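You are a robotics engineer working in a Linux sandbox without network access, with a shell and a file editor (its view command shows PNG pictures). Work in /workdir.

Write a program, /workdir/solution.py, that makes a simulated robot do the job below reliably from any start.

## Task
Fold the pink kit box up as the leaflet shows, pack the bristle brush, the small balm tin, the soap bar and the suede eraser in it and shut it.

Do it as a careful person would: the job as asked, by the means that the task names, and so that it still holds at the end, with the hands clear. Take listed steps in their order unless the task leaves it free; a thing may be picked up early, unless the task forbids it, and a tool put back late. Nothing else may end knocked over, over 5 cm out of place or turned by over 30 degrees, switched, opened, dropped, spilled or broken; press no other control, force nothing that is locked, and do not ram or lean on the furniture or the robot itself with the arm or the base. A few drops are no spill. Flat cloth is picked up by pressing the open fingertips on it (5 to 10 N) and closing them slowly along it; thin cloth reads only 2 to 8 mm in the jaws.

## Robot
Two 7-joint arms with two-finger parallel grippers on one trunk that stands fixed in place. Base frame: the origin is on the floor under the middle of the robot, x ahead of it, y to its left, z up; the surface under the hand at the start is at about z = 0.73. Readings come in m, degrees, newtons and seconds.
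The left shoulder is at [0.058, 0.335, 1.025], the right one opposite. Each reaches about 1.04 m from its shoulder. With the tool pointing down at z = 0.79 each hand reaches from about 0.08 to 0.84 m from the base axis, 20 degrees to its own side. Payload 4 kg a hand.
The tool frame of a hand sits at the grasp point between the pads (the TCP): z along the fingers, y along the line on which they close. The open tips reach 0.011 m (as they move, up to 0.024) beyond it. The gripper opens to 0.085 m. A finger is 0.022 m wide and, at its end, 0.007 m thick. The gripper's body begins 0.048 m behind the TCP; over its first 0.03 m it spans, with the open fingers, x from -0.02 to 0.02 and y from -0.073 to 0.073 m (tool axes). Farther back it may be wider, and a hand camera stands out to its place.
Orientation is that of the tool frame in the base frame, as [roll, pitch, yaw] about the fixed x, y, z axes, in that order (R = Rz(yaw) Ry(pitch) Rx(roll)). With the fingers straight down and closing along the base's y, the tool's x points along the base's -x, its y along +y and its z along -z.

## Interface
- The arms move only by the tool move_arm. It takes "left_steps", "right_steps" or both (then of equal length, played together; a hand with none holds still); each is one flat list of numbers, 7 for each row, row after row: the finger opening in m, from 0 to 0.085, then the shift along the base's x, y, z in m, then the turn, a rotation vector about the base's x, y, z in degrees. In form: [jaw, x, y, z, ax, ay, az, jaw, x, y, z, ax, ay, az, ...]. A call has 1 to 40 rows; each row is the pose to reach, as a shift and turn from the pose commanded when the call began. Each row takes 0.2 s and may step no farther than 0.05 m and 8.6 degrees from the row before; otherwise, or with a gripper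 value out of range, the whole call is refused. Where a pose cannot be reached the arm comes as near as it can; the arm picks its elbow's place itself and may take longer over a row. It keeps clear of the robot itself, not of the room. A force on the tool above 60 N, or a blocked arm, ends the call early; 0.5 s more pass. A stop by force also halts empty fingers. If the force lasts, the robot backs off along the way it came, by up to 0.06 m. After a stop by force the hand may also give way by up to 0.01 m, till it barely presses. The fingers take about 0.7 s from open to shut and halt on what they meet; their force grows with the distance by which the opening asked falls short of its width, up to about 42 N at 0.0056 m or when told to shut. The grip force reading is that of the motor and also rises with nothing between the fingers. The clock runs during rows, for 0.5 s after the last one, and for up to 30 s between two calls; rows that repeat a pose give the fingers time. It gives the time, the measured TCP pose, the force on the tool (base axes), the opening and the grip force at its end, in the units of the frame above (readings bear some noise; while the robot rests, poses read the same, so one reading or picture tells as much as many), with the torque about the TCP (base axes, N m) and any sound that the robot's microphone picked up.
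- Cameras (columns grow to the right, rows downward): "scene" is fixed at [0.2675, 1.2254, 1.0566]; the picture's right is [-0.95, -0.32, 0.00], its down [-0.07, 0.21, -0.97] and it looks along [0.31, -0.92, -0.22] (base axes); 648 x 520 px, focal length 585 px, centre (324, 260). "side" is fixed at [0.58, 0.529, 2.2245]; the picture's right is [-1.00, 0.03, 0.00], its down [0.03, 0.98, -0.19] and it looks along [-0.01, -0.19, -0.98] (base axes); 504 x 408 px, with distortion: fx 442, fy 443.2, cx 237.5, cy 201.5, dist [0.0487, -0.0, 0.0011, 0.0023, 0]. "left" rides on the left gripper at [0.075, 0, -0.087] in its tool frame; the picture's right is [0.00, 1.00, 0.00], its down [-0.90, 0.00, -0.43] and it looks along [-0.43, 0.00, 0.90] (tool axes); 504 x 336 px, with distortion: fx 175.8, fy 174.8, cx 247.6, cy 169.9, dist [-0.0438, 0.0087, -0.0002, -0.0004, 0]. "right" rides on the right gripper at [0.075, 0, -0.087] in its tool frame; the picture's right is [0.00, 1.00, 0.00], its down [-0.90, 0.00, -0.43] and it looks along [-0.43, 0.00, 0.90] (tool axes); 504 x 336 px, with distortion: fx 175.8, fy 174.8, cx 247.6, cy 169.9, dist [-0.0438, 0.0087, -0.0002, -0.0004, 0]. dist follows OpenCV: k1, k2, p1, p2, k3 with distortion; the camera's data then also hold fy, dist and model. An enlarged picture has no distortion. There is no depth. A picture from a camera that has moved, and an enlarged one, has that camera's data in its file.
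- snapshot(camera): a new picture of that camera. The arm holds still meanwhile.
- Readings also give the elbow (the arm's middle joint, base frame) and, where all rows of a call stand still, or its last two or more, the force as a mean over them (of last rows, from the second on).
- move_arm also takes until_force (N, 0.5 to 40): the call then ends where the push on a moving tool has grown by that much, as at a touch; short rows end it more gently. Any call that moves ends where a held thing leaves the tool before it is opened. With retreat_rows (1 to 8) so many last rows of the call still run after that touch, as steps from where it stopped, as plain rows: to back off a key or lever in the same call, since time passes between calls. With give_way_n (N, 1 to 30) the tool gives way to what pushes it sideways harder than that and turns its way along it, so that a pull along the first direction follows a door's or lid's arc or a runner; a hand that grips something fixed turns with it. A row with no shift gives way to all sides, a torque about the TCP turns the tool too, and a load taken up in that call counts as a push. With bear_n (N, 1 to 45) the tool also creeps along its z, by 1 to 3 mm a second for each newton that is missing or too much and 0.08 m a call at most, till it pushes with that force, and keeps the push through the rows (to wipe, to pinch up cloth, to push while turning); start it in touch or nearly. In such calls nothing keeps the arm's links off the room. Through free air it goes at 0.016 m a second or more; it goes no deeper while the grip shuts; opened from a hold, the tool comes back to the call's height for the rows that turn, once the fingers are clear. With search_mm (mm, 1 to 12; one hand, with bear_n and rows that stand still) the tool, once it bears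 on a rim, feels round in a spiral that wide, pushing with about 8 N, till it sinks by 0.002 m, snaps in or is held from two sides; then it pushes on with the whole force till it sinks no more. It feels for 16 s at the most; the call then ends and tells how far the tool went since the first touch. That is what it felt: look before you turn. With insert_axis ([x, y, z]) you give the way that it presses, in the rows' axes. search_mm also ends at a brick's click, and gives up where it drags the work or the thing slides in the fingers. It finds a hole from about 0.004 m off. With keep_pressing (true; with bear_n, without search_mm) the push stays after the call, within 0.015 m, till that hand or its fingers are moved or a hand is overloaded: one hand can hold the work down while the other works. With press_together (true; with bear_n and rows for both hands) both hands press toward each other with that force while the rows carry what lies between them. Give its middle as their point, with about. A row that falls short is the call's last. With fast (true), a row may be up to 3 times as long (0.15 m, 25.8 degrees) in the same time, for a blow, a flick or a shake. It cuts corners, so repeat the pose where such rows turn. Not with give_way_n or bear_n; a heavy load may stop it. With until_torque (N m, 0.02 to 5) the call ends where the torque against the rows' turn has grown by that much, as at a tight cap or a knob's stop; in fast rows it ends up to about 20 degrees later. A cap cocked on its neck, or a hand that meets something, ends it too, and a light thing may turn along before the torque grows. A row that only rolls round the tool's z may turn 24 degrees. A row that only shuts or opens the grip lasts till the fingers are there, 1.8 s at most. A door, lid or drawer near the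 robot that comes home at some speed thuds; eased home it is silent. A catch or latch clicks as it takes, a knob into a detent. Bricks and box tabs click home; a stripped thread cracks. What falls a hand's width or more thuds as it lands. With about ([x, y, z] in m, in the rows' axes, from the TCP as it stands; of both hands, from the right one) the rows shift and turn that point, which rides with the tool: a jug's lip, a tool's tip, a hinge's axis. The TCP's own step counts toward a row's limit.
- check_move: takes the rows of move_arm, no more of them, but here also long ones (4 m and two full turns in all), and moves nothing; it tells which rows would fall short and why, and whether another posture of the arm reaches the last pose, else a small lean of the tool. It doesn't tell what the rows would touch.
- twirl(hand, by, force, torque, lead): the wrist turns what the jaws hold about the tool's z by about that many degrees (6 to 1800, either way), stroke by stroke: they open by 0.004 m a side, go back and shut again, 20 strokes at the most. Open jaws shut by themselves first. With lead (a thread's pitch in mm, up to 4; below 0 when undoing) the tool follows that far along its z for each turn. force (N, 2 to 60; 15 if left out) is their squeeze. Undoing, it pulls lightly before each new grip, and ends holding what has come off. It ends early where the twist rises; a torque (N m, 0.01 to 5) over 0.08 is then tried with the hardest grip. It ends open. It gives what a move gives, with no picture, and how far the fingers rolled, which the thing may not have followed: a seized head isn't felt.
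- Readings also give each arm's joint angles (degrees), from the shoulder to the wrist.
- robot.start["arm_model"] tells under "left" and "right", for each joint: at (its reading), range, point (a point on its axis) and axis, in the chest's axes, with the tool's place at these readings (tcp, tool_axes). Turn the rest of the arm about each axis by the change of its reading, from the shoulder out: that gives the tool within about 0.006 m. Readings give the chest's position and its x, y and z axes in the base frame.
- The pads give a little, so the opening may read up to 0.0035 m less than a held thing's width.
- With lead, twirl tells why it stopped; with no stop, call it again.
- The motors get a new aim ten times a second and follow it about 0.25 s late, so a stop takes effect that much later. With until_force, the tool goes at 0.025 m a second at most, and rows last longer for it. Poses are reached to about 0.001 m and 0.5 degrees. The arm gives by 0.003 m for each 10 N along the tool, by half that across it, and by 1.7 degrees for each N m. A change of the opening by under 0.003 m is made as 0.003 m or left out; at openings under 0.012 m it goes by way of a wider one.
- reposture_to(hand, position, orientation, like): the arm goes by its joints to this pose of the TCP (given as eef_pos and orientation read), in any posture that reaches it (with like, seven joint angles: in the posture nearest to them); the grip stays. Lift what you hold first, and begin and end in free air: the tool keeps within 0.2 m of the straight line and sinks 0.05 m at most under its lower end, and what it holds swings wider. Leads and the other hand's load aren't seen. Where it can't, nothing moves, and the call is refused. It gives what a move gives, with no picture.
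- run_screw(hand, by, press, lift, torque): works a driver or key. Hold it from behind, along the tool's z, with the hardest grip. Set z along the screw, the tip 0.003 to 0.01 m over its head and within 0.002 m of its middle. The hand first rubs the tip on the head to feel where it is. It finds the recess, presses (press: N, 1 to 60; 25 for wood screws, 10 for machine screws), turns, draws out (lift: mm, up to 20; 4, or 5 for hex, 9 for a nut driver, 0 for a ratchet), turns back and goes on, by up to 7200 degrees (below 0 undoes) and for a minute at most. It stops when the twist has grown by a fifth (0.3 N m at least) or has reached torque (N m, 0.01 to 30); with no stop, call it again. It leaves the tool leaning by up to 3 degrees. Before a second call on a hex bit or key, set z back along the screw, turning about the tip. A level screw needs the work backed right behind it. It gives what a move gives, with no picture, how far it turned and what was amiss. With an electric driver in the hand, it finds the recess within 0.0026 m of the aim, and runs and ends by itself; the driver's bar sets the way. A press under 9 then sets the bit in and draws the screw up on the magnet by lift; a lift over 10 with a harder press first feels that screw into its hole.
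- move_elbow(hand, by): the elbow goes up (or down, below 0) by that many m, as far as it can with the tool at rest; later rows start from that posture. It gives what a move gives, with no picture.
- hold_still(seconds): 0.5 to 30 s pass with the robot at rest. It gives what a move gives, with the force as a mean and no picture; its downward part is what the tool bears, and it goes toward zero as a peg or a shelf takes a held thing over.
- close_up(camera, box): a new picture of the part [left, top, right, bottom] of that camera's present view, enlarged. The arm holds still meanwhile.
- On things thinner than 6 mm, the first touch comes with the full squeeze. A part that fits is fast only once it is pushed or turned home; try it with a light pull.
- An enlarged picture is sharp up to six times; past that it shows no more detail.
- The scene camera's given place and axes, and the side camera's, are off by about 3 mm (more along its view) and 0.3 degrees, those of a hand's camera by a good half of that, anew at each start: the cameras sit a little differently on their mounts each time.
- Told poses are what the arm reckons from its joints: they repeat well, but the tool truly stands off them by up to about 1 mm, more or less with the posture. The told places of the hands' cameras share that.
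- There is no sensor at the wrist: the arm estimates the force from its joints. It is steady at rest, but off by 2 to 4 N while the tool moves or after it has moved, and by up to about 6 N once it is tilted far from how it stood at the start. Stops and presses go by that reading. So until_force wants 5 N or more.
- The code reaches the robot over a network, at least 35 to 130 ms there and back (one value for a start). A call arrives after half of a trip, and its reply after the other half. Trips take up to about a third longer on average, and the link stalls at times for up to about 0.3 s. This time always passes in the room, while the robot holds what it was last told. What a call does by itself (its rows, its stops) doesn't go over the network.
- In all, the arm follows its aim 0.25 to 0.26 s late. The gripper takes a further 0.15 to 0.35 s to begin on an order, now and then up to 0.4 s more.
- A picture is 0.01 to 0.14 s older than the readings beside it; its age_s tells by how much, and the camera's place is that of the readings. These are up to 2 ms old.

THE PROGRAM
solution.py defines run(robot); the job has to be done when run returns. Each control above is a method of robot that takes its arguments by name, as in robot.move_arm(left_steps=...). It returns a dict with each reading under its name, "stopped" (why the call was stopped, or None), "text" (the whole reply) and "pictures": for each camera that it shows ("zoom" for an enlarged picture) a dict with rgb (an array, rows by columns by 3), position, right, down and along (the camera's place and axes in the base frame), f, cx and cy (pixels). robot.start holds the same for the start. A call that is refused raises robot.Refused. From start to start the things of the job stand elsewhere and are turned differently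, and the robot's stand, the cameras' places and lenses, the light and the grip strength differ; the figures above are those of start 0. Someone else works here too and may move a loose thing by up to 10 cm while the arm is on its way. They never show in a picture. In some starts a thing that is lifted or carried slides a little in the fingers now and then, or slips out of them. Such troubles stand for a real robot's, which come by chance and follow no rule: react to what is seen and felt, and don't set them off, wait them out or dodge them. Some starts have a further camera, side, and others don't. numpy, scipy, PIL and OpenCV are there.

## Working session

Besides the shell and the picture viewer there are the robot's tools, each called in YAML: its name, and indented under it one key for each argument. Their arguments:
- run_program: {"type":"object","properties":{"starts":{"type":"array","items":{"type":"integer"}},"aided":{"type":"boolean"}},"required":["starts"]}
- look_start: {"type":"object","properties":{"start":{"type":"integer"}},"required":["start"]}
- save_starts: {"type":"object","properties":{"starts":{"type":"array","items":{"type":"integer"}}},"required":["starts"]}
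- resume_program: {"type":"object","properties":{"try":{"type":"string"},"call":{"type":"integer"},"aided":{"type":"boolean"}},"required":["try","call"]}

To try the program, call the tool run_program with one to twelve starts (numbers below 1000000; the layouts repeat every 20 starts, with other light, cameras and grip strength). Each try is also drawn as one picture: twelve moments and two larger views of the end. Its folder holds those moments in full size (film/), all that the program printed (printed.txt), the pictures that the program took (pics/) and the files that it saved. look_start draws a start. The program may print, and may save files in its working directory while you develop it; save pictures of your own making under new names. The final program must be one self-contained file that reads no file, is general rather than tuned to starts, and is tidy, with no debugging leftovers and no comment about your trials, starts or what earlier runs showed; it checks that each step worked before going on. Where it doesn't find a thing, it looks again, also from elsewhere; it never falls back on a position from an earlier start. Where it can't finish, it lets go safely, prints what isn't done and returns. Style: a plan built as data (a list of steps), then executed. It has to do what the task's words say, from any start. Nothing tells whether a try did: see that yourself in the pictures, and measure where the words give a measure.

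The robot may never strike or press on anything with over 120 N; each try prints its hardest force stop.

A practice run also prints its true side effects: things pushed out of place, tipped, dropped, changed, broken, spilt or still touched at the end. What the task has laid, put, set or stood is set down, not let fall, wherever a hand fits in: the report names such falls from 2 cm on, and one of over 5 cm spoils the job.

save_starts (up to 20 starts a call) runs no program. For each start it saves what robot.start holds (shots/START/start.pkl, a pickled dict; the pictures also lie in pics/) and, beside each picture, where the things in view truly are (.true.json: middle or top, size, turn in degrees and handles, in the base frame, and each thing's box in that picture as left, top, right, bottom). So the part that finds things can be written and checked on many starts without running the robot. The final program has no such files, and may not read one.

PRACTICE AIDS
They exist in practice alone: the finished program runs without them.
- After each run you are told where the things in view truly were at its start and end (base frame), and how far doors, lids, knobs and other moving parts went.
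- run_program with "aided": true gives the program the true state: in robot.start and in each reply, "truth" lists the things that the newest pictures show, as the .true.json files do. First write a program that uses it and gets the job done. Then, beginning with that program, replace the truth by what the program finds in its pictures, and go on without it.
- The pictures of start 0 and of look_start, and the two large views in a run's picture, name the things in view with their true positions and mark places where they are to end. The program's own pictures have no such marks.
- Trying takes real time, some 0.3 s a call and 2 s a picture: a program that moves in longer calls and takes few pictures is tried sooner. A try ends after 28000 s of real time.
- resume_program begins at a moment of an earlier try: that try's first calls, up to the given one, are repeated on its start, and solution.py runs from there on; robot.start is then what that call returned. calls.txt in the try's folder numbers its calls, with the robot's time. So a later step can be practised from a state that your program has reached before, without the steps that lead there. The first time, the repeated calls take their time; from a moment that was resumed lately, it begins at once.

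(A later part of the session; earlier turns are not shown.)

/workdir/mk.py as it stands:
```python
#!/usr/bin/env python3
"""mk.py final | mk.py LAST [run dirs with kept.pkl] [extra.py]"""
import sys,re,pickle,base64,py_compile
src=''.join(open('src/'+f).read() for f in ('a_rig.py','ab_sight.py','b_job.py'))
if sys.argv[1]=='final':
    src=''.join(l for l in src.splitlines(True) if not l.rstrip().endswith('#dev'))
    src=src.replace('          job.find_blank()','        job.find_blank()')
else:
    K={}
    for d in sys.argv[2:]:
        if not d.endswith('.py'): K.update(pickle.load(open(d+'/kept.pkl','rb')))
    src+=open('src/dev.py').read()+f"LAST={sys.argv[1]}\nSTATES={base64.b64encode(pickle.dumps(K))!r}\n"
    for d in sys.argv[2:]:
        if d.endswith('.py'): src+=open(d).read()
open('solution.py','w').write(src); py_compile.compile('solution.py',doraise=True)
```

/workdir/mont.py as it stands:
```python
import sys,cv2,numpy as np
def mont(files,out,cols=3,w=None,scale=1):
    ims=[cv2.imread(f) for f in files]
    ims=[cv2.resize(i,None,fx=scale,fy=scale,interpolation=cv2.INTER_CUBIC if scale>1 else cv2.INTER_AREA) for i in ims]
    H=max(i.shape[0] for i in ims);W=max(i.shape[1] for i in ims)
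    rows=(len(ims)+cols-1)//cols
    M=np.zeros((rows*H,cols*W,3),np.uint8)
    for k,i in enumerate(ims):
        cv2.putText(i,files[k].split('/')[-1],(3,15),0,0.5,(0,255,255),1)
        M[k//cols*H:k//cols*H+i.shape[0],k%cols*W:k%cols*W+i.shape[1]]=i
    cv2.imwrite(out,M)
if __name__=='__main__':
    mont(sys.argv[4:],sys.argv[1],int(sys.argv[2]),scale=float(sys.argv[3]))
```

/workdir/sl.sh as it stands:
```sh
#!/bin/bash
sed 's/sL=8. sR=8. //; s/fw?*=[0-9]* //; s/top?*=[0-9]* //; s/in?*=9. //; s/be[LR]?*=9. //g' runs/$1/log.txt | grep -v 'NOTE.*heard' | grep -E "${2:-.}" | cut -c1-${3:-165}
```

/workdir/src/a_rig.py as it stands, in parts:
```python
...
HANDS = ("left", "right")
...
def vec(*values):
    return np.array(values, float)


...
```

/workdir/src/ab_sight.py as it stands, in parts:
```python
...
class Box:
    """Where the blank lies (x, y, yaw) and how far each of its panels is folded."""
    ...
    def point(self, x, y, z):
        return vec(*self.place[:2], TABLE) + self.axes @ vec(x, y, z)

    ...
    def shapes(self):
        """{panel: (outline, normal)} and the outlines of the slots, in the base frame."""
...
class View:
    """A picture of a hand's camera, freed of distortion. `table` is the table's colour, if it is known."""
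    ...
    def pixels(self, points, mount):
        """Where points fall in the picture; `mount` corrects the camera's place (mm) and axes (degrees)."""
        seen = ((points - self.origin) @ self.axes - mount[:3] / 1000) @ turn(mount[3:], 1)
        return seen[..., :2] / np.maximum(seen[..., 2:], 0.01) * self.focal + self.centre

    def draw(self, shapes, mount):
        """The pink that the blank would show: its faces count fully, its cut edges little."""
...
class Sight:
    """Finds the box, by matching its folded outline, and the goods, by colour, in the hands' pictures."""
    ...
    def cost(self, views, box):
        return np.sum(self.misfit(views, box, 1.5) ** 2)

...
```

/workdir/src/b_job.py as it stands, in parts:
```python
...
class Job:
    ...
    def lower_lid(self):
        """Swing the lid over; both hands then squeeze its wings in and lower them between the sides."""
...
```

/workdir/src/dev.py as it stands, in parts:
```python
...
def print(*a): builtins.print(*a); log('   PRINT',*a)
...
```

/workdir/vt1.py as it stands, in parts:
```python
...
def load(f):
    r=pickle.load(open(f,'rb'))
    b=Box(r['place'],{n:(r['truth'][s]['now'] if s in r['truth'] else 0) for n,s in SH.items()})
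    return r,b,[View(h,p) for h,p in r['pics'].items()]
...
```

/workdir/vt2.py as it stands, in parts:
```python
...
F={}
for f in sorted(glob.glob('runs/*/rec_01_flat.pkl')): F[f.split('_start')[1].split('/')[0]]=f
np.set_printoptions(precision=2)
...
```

```bash
cd /workdir; ./sl.sh 082_start154 '' 190 | sed -n '/== raise_back/,/== fold_flap/p'; echo; ./sl.sh 082_start157 '' 190 | sed -n '/== pack suede/,/== shut_lid/p' | grep -v np.float
```

```text
[168] == raise_back  t=317 [441.5 113.7   6.3] m0.97 bw=31/31 lid=14/14 flap=10/11 err [-0.2  0.7  0.3] J l62,107,30 r1,112,19
[170] laid: sL?=89 sR=89 bw=30 lid=8 flap=11 box 453,115,6 tilt 31 |l z14 e-0,1,1 F-0,-1,-2
[180] edge lag=24.3 shift=-1.6,0.7: bw=30 lid=8 flap=11 box 459,115,6 tilt 38 |l z4 e9,6,27 F-2,11,38 |r z0 e3,-24,1 F-5,-28,9
[182] flip: bw=30 lid=8 wR=13 flap=11 box 459,115,6 tilt 38 |r z18 e1,0,-0 F-0,1,1
[184] over: bw=30 lid=8 wR=94 flap=11 box 459,115,6 tilt 38 |r z33 e1,-3,-1 F-0,-6,1
[190] == fold_wing right t=349 [442.3 113.3   6.6] m0.97 bw=29/29 lid=10/9 wR=45/46 err [0.3 0.3 0.4] J l51,81,55 r63,114,11
[192] laid: bw=29 lid=8 wR=46 flap=11 box 454,114,6 tilt 32 |r z12 e0,1,-1 F0,-1,2
   STOP 193 row 9 (left hand): the force on the tool passed its limit at 60 N (the readings are from a
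   NOTE 193 stops so far: 1, the hardest at 60 N
   PRINT fold the lid's left wing: stopped in row 9 (left hand): the force on the tool passed its limit at 60 N (the readings are from after the stop); the commanded pose is now the measured
   NOTE 194 stops so far: 1, the hardest at 60 N
   NOTE 195 stops so far: 1, the hardest at 60 N
   NOTE 196 stops so far: 1, the hardest at 60 N
[198] == fold_wing left t=367 [442.5 112.8   6.8] m0.97 bw=28/28 lid=9/9 wL=-1/0 err [ 0.2 -0.2  0.2] J l56,83,31 r56,111,16
   PRINT fold the lid's left wing: the left wing stands at -1 degrees
   NOTE 199 stops so far: 1, the hardest at 60 N
   NOTE 200 stops so far: 1, the hardest at 60 N
[200] laid: bw=28 lid=8 wR=46 flap=11 box 454,114,7 tilt 30 |r z13 e-0,-0,0 F0,-0,2
   NOTE 201 stops so far: 1, the hardest at 60 N
   NOTE 202 stops so far: 1, the hardest at 60 N
   NOTE 203 stops so far: 1, the hardest at 60 N
   NOTE 204 stops so far: 1, the hardest at 60 N
   NOTE 205 stops so far: 1, the hardest at 60 N
   NOTE 206 stops so far: 1, the hardest at 60 N
   NOTE 207 stops so far: 1, the hardest at 60 N
   NOTE 208 stops so far: 1, the hardest at 60 N
   NOTE 209 stops so far: 1, the hardest at 60 N
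[209] edge lag=24.0 shift=-2.4,0.5: bw=28 lid=8 wR=46 flap=11 box 459,115,7 tilt 36 |l z0 e-3,24,1 F-8,27,3 |r z5 e12,-0,32 F-2,-10,38
   NOTE 210 stops so far: 1, the hardest at 60 N
   NOTE 211 stops so far: 1, the hardest at 60 N
[211] flip: bw=28 lid=8 wL=16 wR=46 flap=11 box 459,115,7 tilt 36 |l z19 e0,-0,1 F1,-0,-0
   NOTE 212 stops so far: 1, the hardest at 60 N
   NOTE 213 stops so far: 1, the hardest at 60 N
[213] over: bw=28 lid=8 wL=94 wR=46 flap=11 box 459,115,7 tilt 36 |l z33 e-1,3,-1 F-1,6,-1
   NOTE 214 stops so far: 1, the hardest at 60 N
   NOTE 215 stops so far: 1, the hardest at 60 N
   NOTE 216 stops so far: 1, the hardest at 60 N
   NOTE 217 stops so far: 1, the hardest at 60 N
[219] == fold_wing left t=402 [442.7 112.7   6.8] m0.98 bw=28/28 lid=9/9 wL=46/46 err [ 0.4 -0.3  0.2] J l53,85,33 r52,111,18
   NOTE 220 stops so far: 1, the hardest at 60 N
   NOTE 221 stops so far: 1, the hardest at 60 N
[221] laid: bw=27 lid=8 wL=46 wR=46 flap=11 box 451,114,7 tilt 27 |r z13 e0,-1,-0 F-0,0,2
   NOTE 222 stops so far: 1, the hardest at 60 N
   NOTE 223 stops so far: 1, the hardest at 60 N
   NOTE 224 stops so far: 1, the hardest at 60 N
   NOTE 225 stops so far: 1, the hardest at 60 N
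   NOTE 226 stops so far: 1, the hardest at 60 N
   NOTE 227 stops so far: 1, the hardest at 60 N
   NOTE 228 stops so far: 1, the hardest at 60 N
   NOTE 229 stops so far: 1, the hardest at 60 N
[229] over: bw=29 lid=8 wL=46 wR=46 flap=172 box 458,114,7 tilt 36 |l z6 e-1,-0,7 F-1,1,9
   NOTE 230 stops so far: 1, the hardest at 60 N
   NOTE 231 stops so far: 1, the hardest at 60 N
   NOTE 232 stops so far: 1, the hardest at 60 N
   NOTE 233 stops so far: 1, the hardest at 60 N
[235] == fold_flap  t=432 [442.4 112.7   7. ] m0.98 bw=28/28 lid=9/9 flap=92/91 err [-0.3 -0.   0.3] J l62,81,30 r29,111,18

[281] == pack suede eraser t=518 [433.3 148.3   1.2] m0.88  err [-0.4 -0.3  0.3] J l64,76,25 r22,122,27
[286] guide: bw=28 lid?=9 wL?=47 wR?=46 flap?=91 box 434,149,1 |r z52 e1,2,8 F-0,-1,15 J l21,-25,64,-75 r-19,58,40,66
[288] up: bw?=28 lid=40 wL=47 wR=46 flap=91 box 434,149,1 |l z145 e-0,0,0 F-1,-2,-0 |r z52 e1,2,8 F-1,-1,15
[292] straddle (41, 0): bw?=91 lid=38 wL=76 wR=82 flap=91 box 429,147,2 |l z123 e-0,2,0 F-1,6,-1 |r z122 e1,-3,0 F0,-8,1
[293] straddle (41, 0.006): bw?=91 lid=38 wL=89 wR=91 flap=91 box 429,147,2 |l z122 e-0,3,-0 F-2,9,-0 |r z122 e2,-4,-0 F1,-11,3
[294] straddle (48, 0.006): bw?=91 lid=55 wL=89 wR=91 flap=91 box 429,147,2 |l z107 e-0,3,1 F-1,7,2 |r z107 e2,-5,1 F-1,-9,4
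[295] straddle (54, 0.006): beL=89 beR=89 bw?=91 lid=65 wL=89 wR=92 flap=91 box 429,147,2 |l z95 e0,3,1 F-2,6,1 |r z95 e2,-4,1 F0,-8,4
[296] straddle (54, -0.015): beL=89 beR=89 bw?=91 lid=64 wL=87 wR=87 flap=91 box 429,148,2 |l z94 e-0,-0,0 F-2,-1,-1 |r z95 e1,-0,1 F-0,1,3
[297] straddle (54, -0.015, 0.04): beL=89 beR=89 bw?=91 lid=64 wL=87 wR=87 flap=91 box 429,148,2 |l z134 e-0,1,0 F-2,-2,-1 |r z135 e1,0,1 F-2,-1,0
[300] == lower_lid  t=562 [427.5 147.3   1.9] m0.97 bw=82/84 lid=65/64 wL=81/87 wR=51/87 err [-1.8 -0.7 -0.1] J l36,83,37 r17,120,58
   PRINT lower the lid with its wings inside: the right wing stands at 51 degrees
[306] guide: beL?=89 beR?=89 bw?=84 lid=64 wL=87 wR=87 flap=91 box 429,148,2 |r z52 e1,1,8 F-1,-2,14 J l1,-18,61,-83 r-40,72,52,57
[308] up: beL?=89 beR?=89 bw?=84 lid=63 wL=87 wR=87 flap=91 box 429,148,2 |l z145 e-0,0,0 F-2,-1,-1 |r z52 e1,1,8 F-1,-1,14
[312] straddle (41, 0): beL=89 beR=89 bw?=84 lid=63 wL=87 wR=87 flap=91 box 429,148,2 |l z122 e-0,1,-0 F-1,0,-2 |r z123 e0,0,1 F-1,-3,3
[313] straddle (41, 0.006): beL=89 beR=89 bw?=84 lid=63 wL=87 wR=87 flap=91 box 429,147,2 |l z123 e0,2,0 F-1,4,-1 |r z123 e1,-3,0 F-2,-7,3
[314] straddle (48, 0.006): beL=89 beR?=89 bw?=84 lid=72 wL=87 wR=87 flap=91 box 433,147,3 |l z107 e-1,2,1 F-3,2,0 |r z108 e1,-3,1 F-1,-5,6
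[315] straddle (54, 0.006): beL=89 beR?=89 bw?=84 lid=78 wL=87 wR=87 flap=91 box 435,147,2 |l z95 e-0,2,1 F-1,5,5 |r z96 e1,-3,1 F-2,-6,6
[316] straddle (54, -0.015): beL=89 beR=89 bw?=84 lid=78 wL=87 wR=87 flap=91 box 435,147,2 |l z94 e-0,0,0 F-2,-2,-2 |r z95 e1,-1,1 F-1,0,2
[317] straddle (54, -0.015, 0.04): beL=89 beR?=89 bw?=84 lid=78 wL=87 wR=87 flap=91 box 435,147,2 |l z135 e-0,0,1 F-2,1,-1 |r z136 e0,-0,1 F-1,-1,1
[320] == lower_lid  t=611 [434.  147.1   2.4] m0.98 bw=85/86 lid=79/78 wL=88/87 wR=61/87 err [-0.8 -0.5  0.1] J l30,89,20 r17,129,72
[326] guide: beL?=89 beR?=89 bw?=86 lid=78 wL=87 wR=87 flap=96 box 440,148,4 |r z50 e1,1,9 F0,-1,15 J l-15,-12,59,-89 r-54,81,63,54
[328] lid 64: beL?=89 beR?=89 bw?=86 lid=78 wL=87 wR=87 flap=96 box 440,148,4 |l z93 e-1,-0,-0 F-1,-1,0 |r z50 e1,1,9 F-0,-1,15
[329] lid 69: beL?=89 beR?=89 bw?=86 lid=78 wL=87 wR=87 flap=96 box 440,148,4 |l z85 e0,-0,-0 F-0,-1,-1 |r z50 e1,1,9 F0,-0,15
[330] lid 74: beL?=89 beR?=89 bw?=86 lid=79 wL=87 wR=87 flap=96 box 440,148,4 |l z79 e-1,0,1 F0,0,2 |r z50 e1,1,9 F0,-0,15
[331] lid 79: beL?=89 beR?=89 bw?=86 lid=82 wL=87 wR=87 flap=96 box 440,148,4 |l z71 e-0,-0,1 F-1,-1,3 |r z50 e1,1,9 F-0,-0,15
[336] lid 95: beL?=89 beR?=89 bw=89 lid=94 wL=88 wR=88 flap=91 box 440,148,4 |l z47 e-1,-0,4 F-4,1,9
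[340] == shut_lid  t=654 [439.  148.7   3.6] m0.95 bw=87/89 lid=92/94 flap=91/91 err [-0.6  0.4  0.1] J l36,90,25 r49,124,81
```

```bash
cd /workdir/runs/082_start154; ls | grep -v rec_ | head -20; grep -E '^ *(19[0-9]|20[01])\b' calls.txt | cut -c1-420
```

```text
calls.txt
film
film.png
kept.pkl
log.txt
pics
printed.txt
solution.py
190 349.3 s snapshot
191 353.4 s move_arm
192 355.9 s move_arm
193 358.5 s move_arm
194 361.0 s move_arm
195 364.8 s move_arm
196 366.9 s move_arm
197 366.9 s snapshot
198 367.0 s snapshot
199 372.2 s move_arm
200 374.8 s move_arm
201 377.3 s move_arm
```

```bash
cd /workdir/runs/082_start154; ls film; ls pics | sed -n 1,200p | grep png | tr '\n' ' ' | cut -c1-900
```

```text
00_0s.png
01_37s.png
02_60s.png
03_97s.png
04_122s.png
05_158s.png
06_203s.png
07_257s.png
08_308s.png
09_428s.png
10_532s.png
11_632s.png
000_left.png 000_right.png 000_scene.png 000_side.png 003_left.png 004_right.png 007_left.png 008_right.png 010_left.png 011_right.png 030_left.png 031_right.png 050_left.png 051_right.png 073_left.png 074_right.png 095_left.png 096_right.png 114_left.png 115_right.png 142_left.png 143_right.png 149_left.png 150_right.png 168_left.png 169_right.png 185_left.png 186_right.png 195_scene.png 200_left.png 201_right.png 224_left.png 225_right.png 233_left.png 234_right.png 255_left.png 256_right.png 273_left.png 274_right.png 276_right.png 278_right.png 287_left.png 288_right.png 290_right.png 292_right.png 301_left.png 302_right.png 304_right.png 306_right.png 315_left.png 316_right.png 318_right.png 320_right.png 329_left.png 330_right.png 352_left.png 353_right.png 371_left.png 372_right.png 379_left.png 380_right.png 
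```

```bash
cd /workdir; cat > solution.py <<'E'
def run(robot):
    s=robot.start
    print(s['text'][:1500])
    robot.snapshot(camera='scene'); robot.snapshot(camera='left')
E
```

```text
(no output)
```

resume_program:
  try: "082_start154"
  call: 193

```text
start 154: the program ran to its end; ended at 359 s after 2 calls; force stops 1, the hardest at 60 N; side effects: ck box lid is still touched; picture: runs/083_start154/film.png
truly, at the start (base frame, m): pink kit box middle [0.458, 0.115, 0.731], turned -85.0 degrees; bristle brush middle [0.505, -0.21, 0.749], turned -90.0 degrees; pink kit box inside top [0.459, 0.116, 0.733], turned -85.0 degrees; small balm tin middle [0.43, -0.145, 0.748], turned -90.0 degrees; soap bar middle [0.425, -0.238, 0.748], turned -86.0 degrees; suede eraser middle [0.352, -0.18, 0.747], turned -95.0 degrees; pink kit box back wall middle [0.559, 0.124, 0.731], turned to -0.0 degrees (shut 90.0, open 0.0); pink kit box left back ear middle [0.548, 0.239, 0.731], turned to 0.0 degrees (shut 90.0, open 0.0); pink kit box left side middle [0.448, 0.231, 0.731], turned to 0.0 degrees (shut 90.0, open 0.0); pink kit box lid middle [0.654, 0.132, 0.731], turned to 0.0 degrees (shut 90.0, open 0.0); pink kit box right back ear middle [0.568, 0.008, 0.731], turned to 0.0 degrees (shut 90.0, open 0.0); pink kit box left lid wing middle [0.649, 0.237, 0.731], turned to 0.0 degrees (shut 90.0, open 0.0); pink kit box right side middle [0.467, 0.0, 0.731], turned to 0.0 degrees (shut 90.0, open 0.0); pink kit box front wall middle [0.357, 0.107, 0.731], turned to -0.0 degrees (shut 90.0, open 0.0); pink kit box right lid wing middle [0.666, 0.027, 0.731], turned to 0.0 degrees (shut 90.0, open 0.0); pink kit box left front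 ear middle [0.346, 0.223, 0.731], turned to -0.0 degrees (shut 90.0, open 0.0)
truly, at the end (base frame, m): pink kit box middle [0.454, 0.114, 0.772], turned -84.0 degrees; bristle brush middle [0.505, -0.21, 0.749], turned -90.0 degrees; pink kit box inside top [0.456, 0.114, 0.773], turned -84.0 degrees; small balm tin middle [0.43, -0.145, 0.748], turned -90.0 degrees; soap bar middle [0.425, -0.238, 0.748], turned -86.0 degrees; suede eraser middle [0.352, -0.18, 0.747], turned -95.0 degrees; pink kit box lid middle [0.639, 0.135, 0.738], turned to 7.4 degrees (shut 90.0, open 0.0); pink kit box right lid wing middle [0.652, 0.036, 0.752], turned to 45.9 degrees (shut 90.0, open 0.0); pink kit box left lid wing middle [0.63, 0.24, 0.739], turned to 0.3 degrees (shut 90.0, open 0.0); pink kit box lid flap middle [0.728, 0.145, 0.751], turned to 10.8 degrees (shut 90.0, open 0.0); pink kit box back wall middle [0.544, 0.124, 0.732], turned to 28.7 degrees (shut 90.0, open 0.0); pink kit box right back ear middle [0.535, 0.058, 0.757], turned to 93.0 degrees (shut 90.0, open 0.0); pink kit box left back ear middle [0.521, 0.187, 0.757], turned to 92.5 degrees (shut 90.0, open 0.0); pink kit box right side middle [0.477, 0.024, 0.793], turned to 88.8 degrees (shut 90.0, open 0.0); pink kit box left side middle [0.456, 0.207, 0.793], turned to 88.8 degrees (shut 90.0, open 0.0); leaflet middle [0.706, 0.493, 0.863], turned -85.0 degrees
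truly, parts that move: pink kit box back wall turns from 90 (shut) to 0 (open) degrees: -0 at the start, -2.8 to 90.6 on the way, 28.7 at the end; pink kit box left back ear turns from 90 (shut) to 0 (open) degrees: 0 at the start, -4.9 to 172 on the way, 92.5 at the end; pink kit box left side turns from 90 (shut) to 0 (open) degrees: 0 at the start, 0 to 137.3 on the way, 88.8 at the end; pink kit box lid turns from 90 (shut) to 0 (open) degrees: 0 at the start, 0 to 34.8 on the way, 7.4 at the end; pink kit box right back ear turns from 90 (shut) to 0 (open) degrees: 0 at the start, -4.5 to 172 on the way, 93 at the end; pink kit box left lid wing turns from 90 (shut) to 0 (open) degrees: 0 at the start, 0 to 0.3 on the way, 0.3 at the end; pink kit box right side turns from 90 (shut) to 0 (open) degrees: 0 at the start, 0 to 137.1 on the way, 88.8 at the end; pink kit box front wall turns from 90 (shut) to 0 (open) degrees: -0 at the start, -0.1 to 90.7 on the way, 89.5 at the end
time: 358.5
left_eef_pos: [0.6367, 0.2846, 0.7958]
left_orientation: [179.0, 1.8, 96.6]
left_contact_force: [1.9, -0.5, -3.3]
left_ft_torque: [0.19, 0.62, -0.17]
left_gripper_width: 0.0
left_grip_force: 20.0
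left_joint angles: [19.8, 52.5, 30.9, 78.4, -31.4, 56.5, -78.3]
left_elbow: [0.3782, 0.2219, 1.2791]
right_eef_pos: [0.6466, 0.0919, 0.7675]
right_orientation: [179.9, 24.6, -83.5]
right_contact_force: [0.0, 0.2, 1.1]
right_ft_torque: [-0.13, 0.02, -0.02]
right_gripper_width: 0.0
right_grip_force: 18.9
right_joint angles: [22.2, 67.8, -10.6, 48.9, -16.2, 56.5, -100.9]
right_elbow: [0.4219, -0.1879, 1.1851]
left joints allow a turn about the tool's z of: [310.0, -110.0]
chest position: [-0.0001, 0.0001, 1.0249]
chest axes: [[1.0, 0.0, 0.0], [0.0, 1.0, 0.0], [0.0, 0.0, 1.0]]
stops so far: 1, the hardest at 60 N
stopped in row 9 (left hand): the force on the tool passed its limit at 60 N (the readings are from after the stop); the commanded pose is now the measured one
```

```bash
cd /workdir; ls runs/083_start154/pics | tail -6; python3 mont.py v/a.png 2 1 $(ls runs/083_start154/pics/*.png | tail -2); grep -h -o '"name": "leaflet[^}]*' shots/*/pics/*.true.json | head -3; python3 - <<'E'
import json,glob
for d in sorted(glob.glob('shots/*')):
    o={}
    for f in glob.glob(d+'/**/*.true.json',recursive=True):
        T=json.load(open(f)); T=T if isinstance(T,list) else T.get('things',T.get('truth'))
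        for t in T:
            if t['name'] in('leaflet','pink kit box'): o[t['name']]=t
    if 'leaflet' in o and 'pink kit box' in o: 
        l,b=o['leaflet'],o['pink kit box']; print(d,[round(a-c,3) for a,c in zip(l['centre'],b['centre'])],l['yaw'],b['yaw'],l.get('size'))
E
```

```text
230_scene.json
230_scene.png
231_left.json
231_left.png
```

View /workdir/v/a.png

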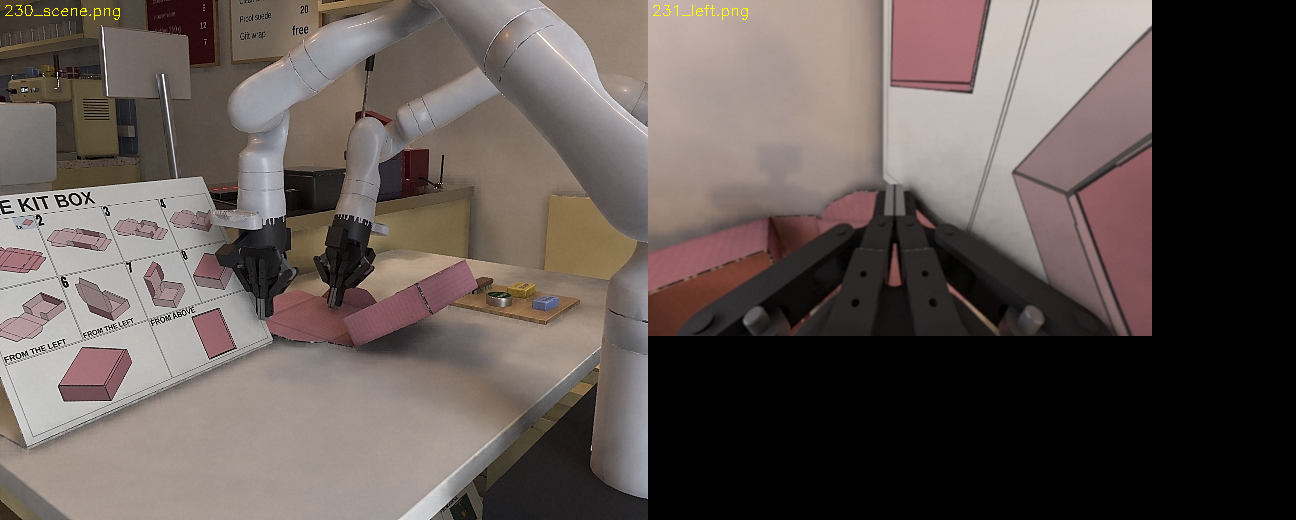

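```bash
cd /workdir; python3 - <<'E'
import pickle,glob,re,numpy as np
L={}
for d in sorted(glob.glob('runs/0[6-8]*_start*')):
    s=int(d.split('start')[1])
    fs=sorted(glob.glob(d+'/rec_*.pkl'))
    if not fs or 'flat' not in fs[0]: continue
    try:
        a=pickle.load(open(fs[0],'rb')); z=pickle.load(open(fs[-1],'rb'))
    except Exception as e: continue
    if 'leaflet' in z['truth'] and a['est'][1]['left side']==0:
        l=z['truth']['leaflet']
        L[s%20]=(s,a['place'],l)
for k in sorted(L):
    s,p,l=L[k]; print(k,s,np.round(p*(1000,1000,1)),np.round(np.array(l['centre'])*1000),l['yaw'],np.round((np.array(l['centre'][:2])-p[:2])*1000),l.get('size'),l.get('tilt'))
print(l)
E
```

```text
0 140 [499. 218.  -0.] [808. 589. 863.] -92.0 [309. 371.] [0.42, 0.193, 0.265] 0
1 121 [435. 155.  -0.] [764. 531. 863.] -87.0 [329. 376.] [0.42, 0.193, 0.265] 0
2 102 [504. 211.  -4.] [819. 586. 863.] -91.0 [315. 375.] [0.42, 0.193, 0.265] 0
4 144 [464. 169.   1.] [758. 531. 863.] -89.0 [294. 362.] [0.42, 0.193, 0.265] 0
5 125 [464. 113.   1.] [766. 485. 863.] -95.0 [302. 372.] [0.42, 0.193, 0.265] 0
8 128 [504. 113.   3.] [806. 468. 863.] -88.0 [302. 355.] [0.42, 0.193, 0.265] 0
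10 150 [466. 164.  -1.] [782. 514. 863.] -95.0 [316. 350.] [0.42, 0.193, 0.265] 0
11 151 [435. 155.  -0.] [756. 508. 863.] -90.0 [321. 353.] [0.42, 0.193, 0.265] 0
13 133 [452. 161.  -2.] [768. 533. 863.] -87.0 [316. 372.] [0.42, 0.193, 0.265] 0
14 154 [458. 115.   5.] [718. 495. 863.] -83.0 [260. 380.] [0.42, 0.193, 0.265] 0
15 155 [439. 159.  -2.] [745. 531. 863.] -90.0 [306. 372.] [0.42, 0.193, 0.265] 0
16 156 [435. 155.  -0.] [729. 540. 863.] -88.0 [294. 385.] [0.42, 0.193, 0.265] 0
17 137 [435. 155.  -0.] [764. 537. 863.] -93.0 [329. 382.] [0.42, 0.193, 0.265] 0
18 158 [456. 162.  -4.] [713. 543. 863.] -91.0 [257. 381.] [0.42, 0.193, 0.265] 0
{'name': 'leaflet', 'centre': [0.713, 0.543, 0.863], 'size': [0.42, 0.193, 0.265], 'yaw': -91.0, 'tilt': 0, 'foot_top_z': [0.73, 0.995]}
```

```bash
cd /workdir; ls shots | tr '\n' ' '; ls shots/0 shots/0/pics 2>/dev/null | head -20; grep -l leaflet shots/*/pics/*.true.json shots/*/*.true.json 2>/dev/null | wc -l; python3 - <<'E'
import pickle,glob,re,numpy as np
for d in sorted(glob.glob('runs/0[7-8]*_start*')):
    s=int(d.split('start')[1])
    fs=sorted(glob.glob(d+'/rec_*.pkl'))
    if not fs or 'flat' not in fs[0]: continue
    seq=[]
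    for f in fs:
        try: z=pickle.load(open(f,'rb'))
        except Exception: continue
        if f==fs[0]: p=z['place']; flat=z['est'][1]['left side']==0
        l=z['truth'].get('leaflet')
        if l and (not seq or seq[-1][1:]!=(l['centre'][:2],l['yaw'])): seq.append((f.split('rec_')[1][:-4],l['centre'][:2],l['yaw']))
    if seq and flat: print(d[5:],s%20,np.round(p*(1000,1000,1)),seq)
E
```

```text
0 1 10 11 112 12 13 132 14 15 16 17 18 19 2 3 4 5 52 6 7 8 9 shots/0:
pics
start.pkl

shots/0/pics:
000_left.json
000_left.png
000_left.true.json
000_right.json
000_right.png
000_right.true.json
000_scene.json
000_scene.png
000_scene.true.json
000_side.json
000_side.png
000_side.true.json
0
070_start120 0 [499. 218.  -0.] [('10_fold_wing', [0.808, 0.589], -92.0)]
070_start121 1 [435. 155.  -0.] [('10_fold_wing', [0.764, 0.531], -87.0)]
070_start124 4 [464. 169.   0.] [('10_fold_wing', [0.757, 0.531], -89.0)]
070_start125 5 [464. 113.   1.] [('10_fold_wing', [0.766, 0.485], -95.0)]
070_start128 8 [504. 113.   3.] [('11_fold_wing', [0.806, 0.468], -88.0)]
070_start133 13 [452. 161.  -2.] [('10_fold_wing', [0.768, 0.533], -87.0)]
070_start135 15 [439. 159.  -2.] [('10_fold_wing', [0.745, 0.531], -90.0)]
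070_start138 18 [456. 162.  -4.] [('10_fold_wing', [0.716, 0.543], -90.0)]
074_start130 10 [466. 163.  -1.] [('10_fold_wing', [0.781, 0.513], -95.0)]
074_start131 11 [435. 155.  -0.] [('100_seek', [0.757, 0.507], -90.0)]
074_start134 14 [458. 115.   5.] [('10_fold_wing', [0.721, 0.495], -82.0)]
074_start136 16 [435. 155.  -0.] [('10_fold_wing', [0.729, 0.54], -88.0)]
074_start137 17 [435. 155.   0.] [('10_fold_wing', [0.764, 0.537], -93.0)]
076_start131 11 [435. 155.  -0.] [('100_lower_lid', [0.758, 0.507], -89.0)]
076_start134 14 [458. 115.   5.] [('10_fold_wing', [0.719, 0.496], -83.0)]
076_start136 16 [435. 155.  -0.] [('11_fold_wing', [0.729, 0.54], -88.0)]
076_start137 17 [435. 155.  -0.] [('10_fold_wing', [0.764, 0.537], -93.0)]
076_start140 0 [499. 218.  -0.] [('10_fold_wing', [0.808, 0.589], -92.0)]
081_start144 4 [464. 169.   1.] [('12_fold_wing', [0.758, 0.531], -89.0)]
081_start150 10 [466. 164.  -1.] [('12_fold_wing', [0.782, 0.514], -95.0)]
082_start151 11 [435. 155.  -0.] [('13_fold_wing', [0.756, 0.508], -90.0)]
082_start154 14 [458. 115.   5.] [('13_fold_wing', [0.706, 0.493], -85.0), ('14_fold_wing', [0.718, 0.495], -83.0)]
082_start155 15 [439. 159.  -2.] [('13_fold_wing', [0.745, 0.531], -90.0)]
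082_start156 16 [435. 155.  -0.] [('22_hover', [0.729, 0.54], -88.0)]
082_start158 18 [456. 162.  -4.] [('16_hover', [0.713, 0.543], -91.0)]
```

```bash
cd /workdir; ./mk.py final; cp solution.py /tmp/sol.py; cat > /tmp/leaf.py <<'E'
import sys; sys.path.insert(0,'/tmp')
from sol import *
import pickle,glob
L={}
for d in sorted(glob.glob('runs/08[12]_start*')):
    s=int(d.split('start')[1]); L[s%20]=d
T=[]
for k in sorted(L):
    z=pickle.load(open(L[k]+'/rec_01_flat.pkl','rb'))
    pic=z['pics']['left']; v=View('left',pic); b=Box(z['place'])
    lens=np.array([[v.focal[0],0,v.centre[0]],[0,v.focal[1],v.centre[1]],[0,0,1]])
    rgb=cv2.undistort(pic['rgb'],lens,vec(*pic['dist']))
    xs=np.arange(0.08,0.32,0.001); ys=np.arange(0.26,0.08,-0.001)
    G=np.dstack([*np.meshgrid(xs,ys),np.zeros((len(ys),len(xs)))])@b.axes.T+b.point(0,0,0)
    im=cv2.remap(rgb,np.float32(v.pixels(G,z['mounts']['left'])),None,cv2.INTER_LINEAR)[...,::-1].copy()
    im=np.uint8(np.clip(im*(220/np.percentile(im,98)),0,255))
    for x in (150,200,250): cv2.line(im,(x-80,0),(x-80,200),(255,0,0),1)
    for y in (150,200): cv2.line(im,(0,260-y),(240,260-y),(255,0,0),1)
    cv2.putText(im,f'{k} x{z["place"][0]*1000:.0f}',(3,15),0,.5,(0,0,0),2); T.append(im)
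cv2.imwrite('v/a.png',np.vstack([np.hstack(T[i:i+5]) for i in range(0,20,5)]))
E
python3 /tmp/leaf.py
```

```text
(no output)
```

View /workdir/v/a.png

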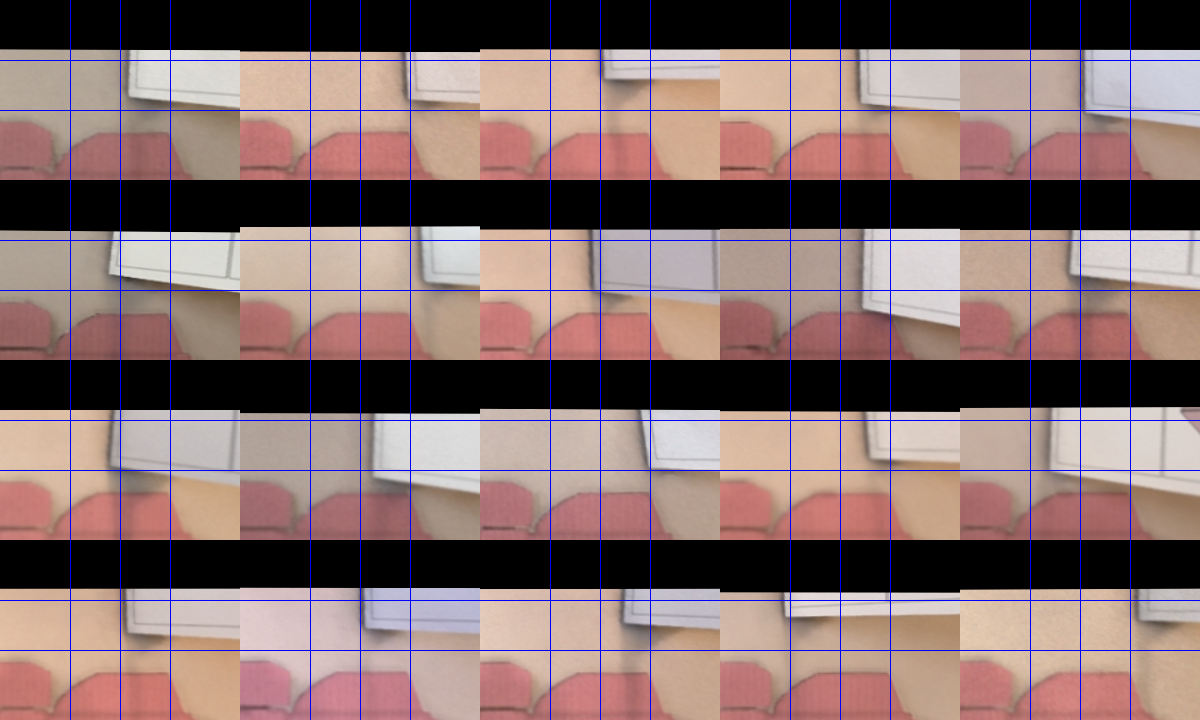

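```bash
cd /workdir; grep -h '== lower_lid' runs/0[78]*/log.txt | grep -o 'bw=.*wR=[0-9/]*' | tr '\n' ';' | sed 's/[a-zA-Z]*=//g' | fold -w 200; cat > /tmp/w.py <<'E'
import sys; sys.path.insert(0,'/tmp')
from sol import *
import pickle,glob
f=sorted(glob.glob('runs/082_start157/rec_*lower_lid.pkl'))[0]
z=pickle.load(open(f,'rb')); T=[]
S=Sight(); S.mounts=z['mounts']
for h in HANDS:
    v=View(h,z['pics'][h]); b=Box(*z['est']); t=Box(z['place'],{**b.angle,'left wing':87,'right wing':87,'back wall':84,'lid':64})
    T.append(np.hstack([z['pics'][h]['rgb'][20:220,130:380,::-1]]+[np.uint8(np.dstack([i]*3)*255)[20:220,130:380] for i in (v.pink*v.trust,v.draw(b.shapes(),S.mounts[h]),v.draw(t.shapes(),S.mounts[h]))]))
    print(h,[round(S.cost([v],Box(t.place,{**t.angle,h+' wing':a}))) for a in range(40,100,8)])
cv2.imwrite('v/a.png',np.vstack(T))
E
python3 /tmp/w.py
```

```text
83/84 66/66 83/87 73/87;85/86 63/63 80/87 81/87;85/86 64/63 82/87 81/87;84/86 64/64 82/87 79/87;84/85 64/64 81/87 80/87;85/86 64/64 85/87 81/87;83/85 65/65 81/87 80/87;84/85 65/65 82/87 82/87;85/85 64
/65 81/87 82/87;83/84 65/64 82/87 71/87;88/88 60/61 84/86 83/86;83/85 65/64 90/87 71/87;84/85 64/64 77/87 82/87;39/42 20/17 51/50 50/49;84/85 65/65 82/87 78/87;83/84 66/66 81/87 78/87;83/85 66/65 81/8
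7 70/87;83/84 65/66 80/87 81/87;85/86 64/64 80/87 78/87;83/85 66/65 90/87 81/87;83/84 66/65 81/87 82/87;84/85 64/64 82/87 81/87;83/84 64/66 80/87 76/87;83/84 66/67 82/87 79/87;84/85 64/64 87/87 75/87;
83/84 64/65 79/87 80/87;84/86 63/63 80/87 80/87;84/85 62/65 80/87 80/87;85/84 66/66 82/87 83/87;84/85 63/64 88/86 78/86;84/84 67/66 84/87 85/87;84/84 67/66 83/87 79/87;84/85 64/65 80/87 71/87;85/85 67
/66 83/87 83/87;83/84 64/66 81/87 76/87;86/86 65/64 82/87 82/87;84/85 63/65 79/87 81/87;83/85 64/65 81/87 80/87;83/85 64/64 90/87 79/87;82/84 65/64 81/87 51/87;85/86 79/78 88/87 61/87;84/86 62/62 81/8
7 80/87;83/84 66/66 82/87 80/87;84/85 62/64 79/87 79/87;85/86 65/64 83/86 82/86;left [144, 79, 49, 45, 38, 32, 36, 47]
right [73, 69, 73, 75, 72, 73, 81, 102]
```

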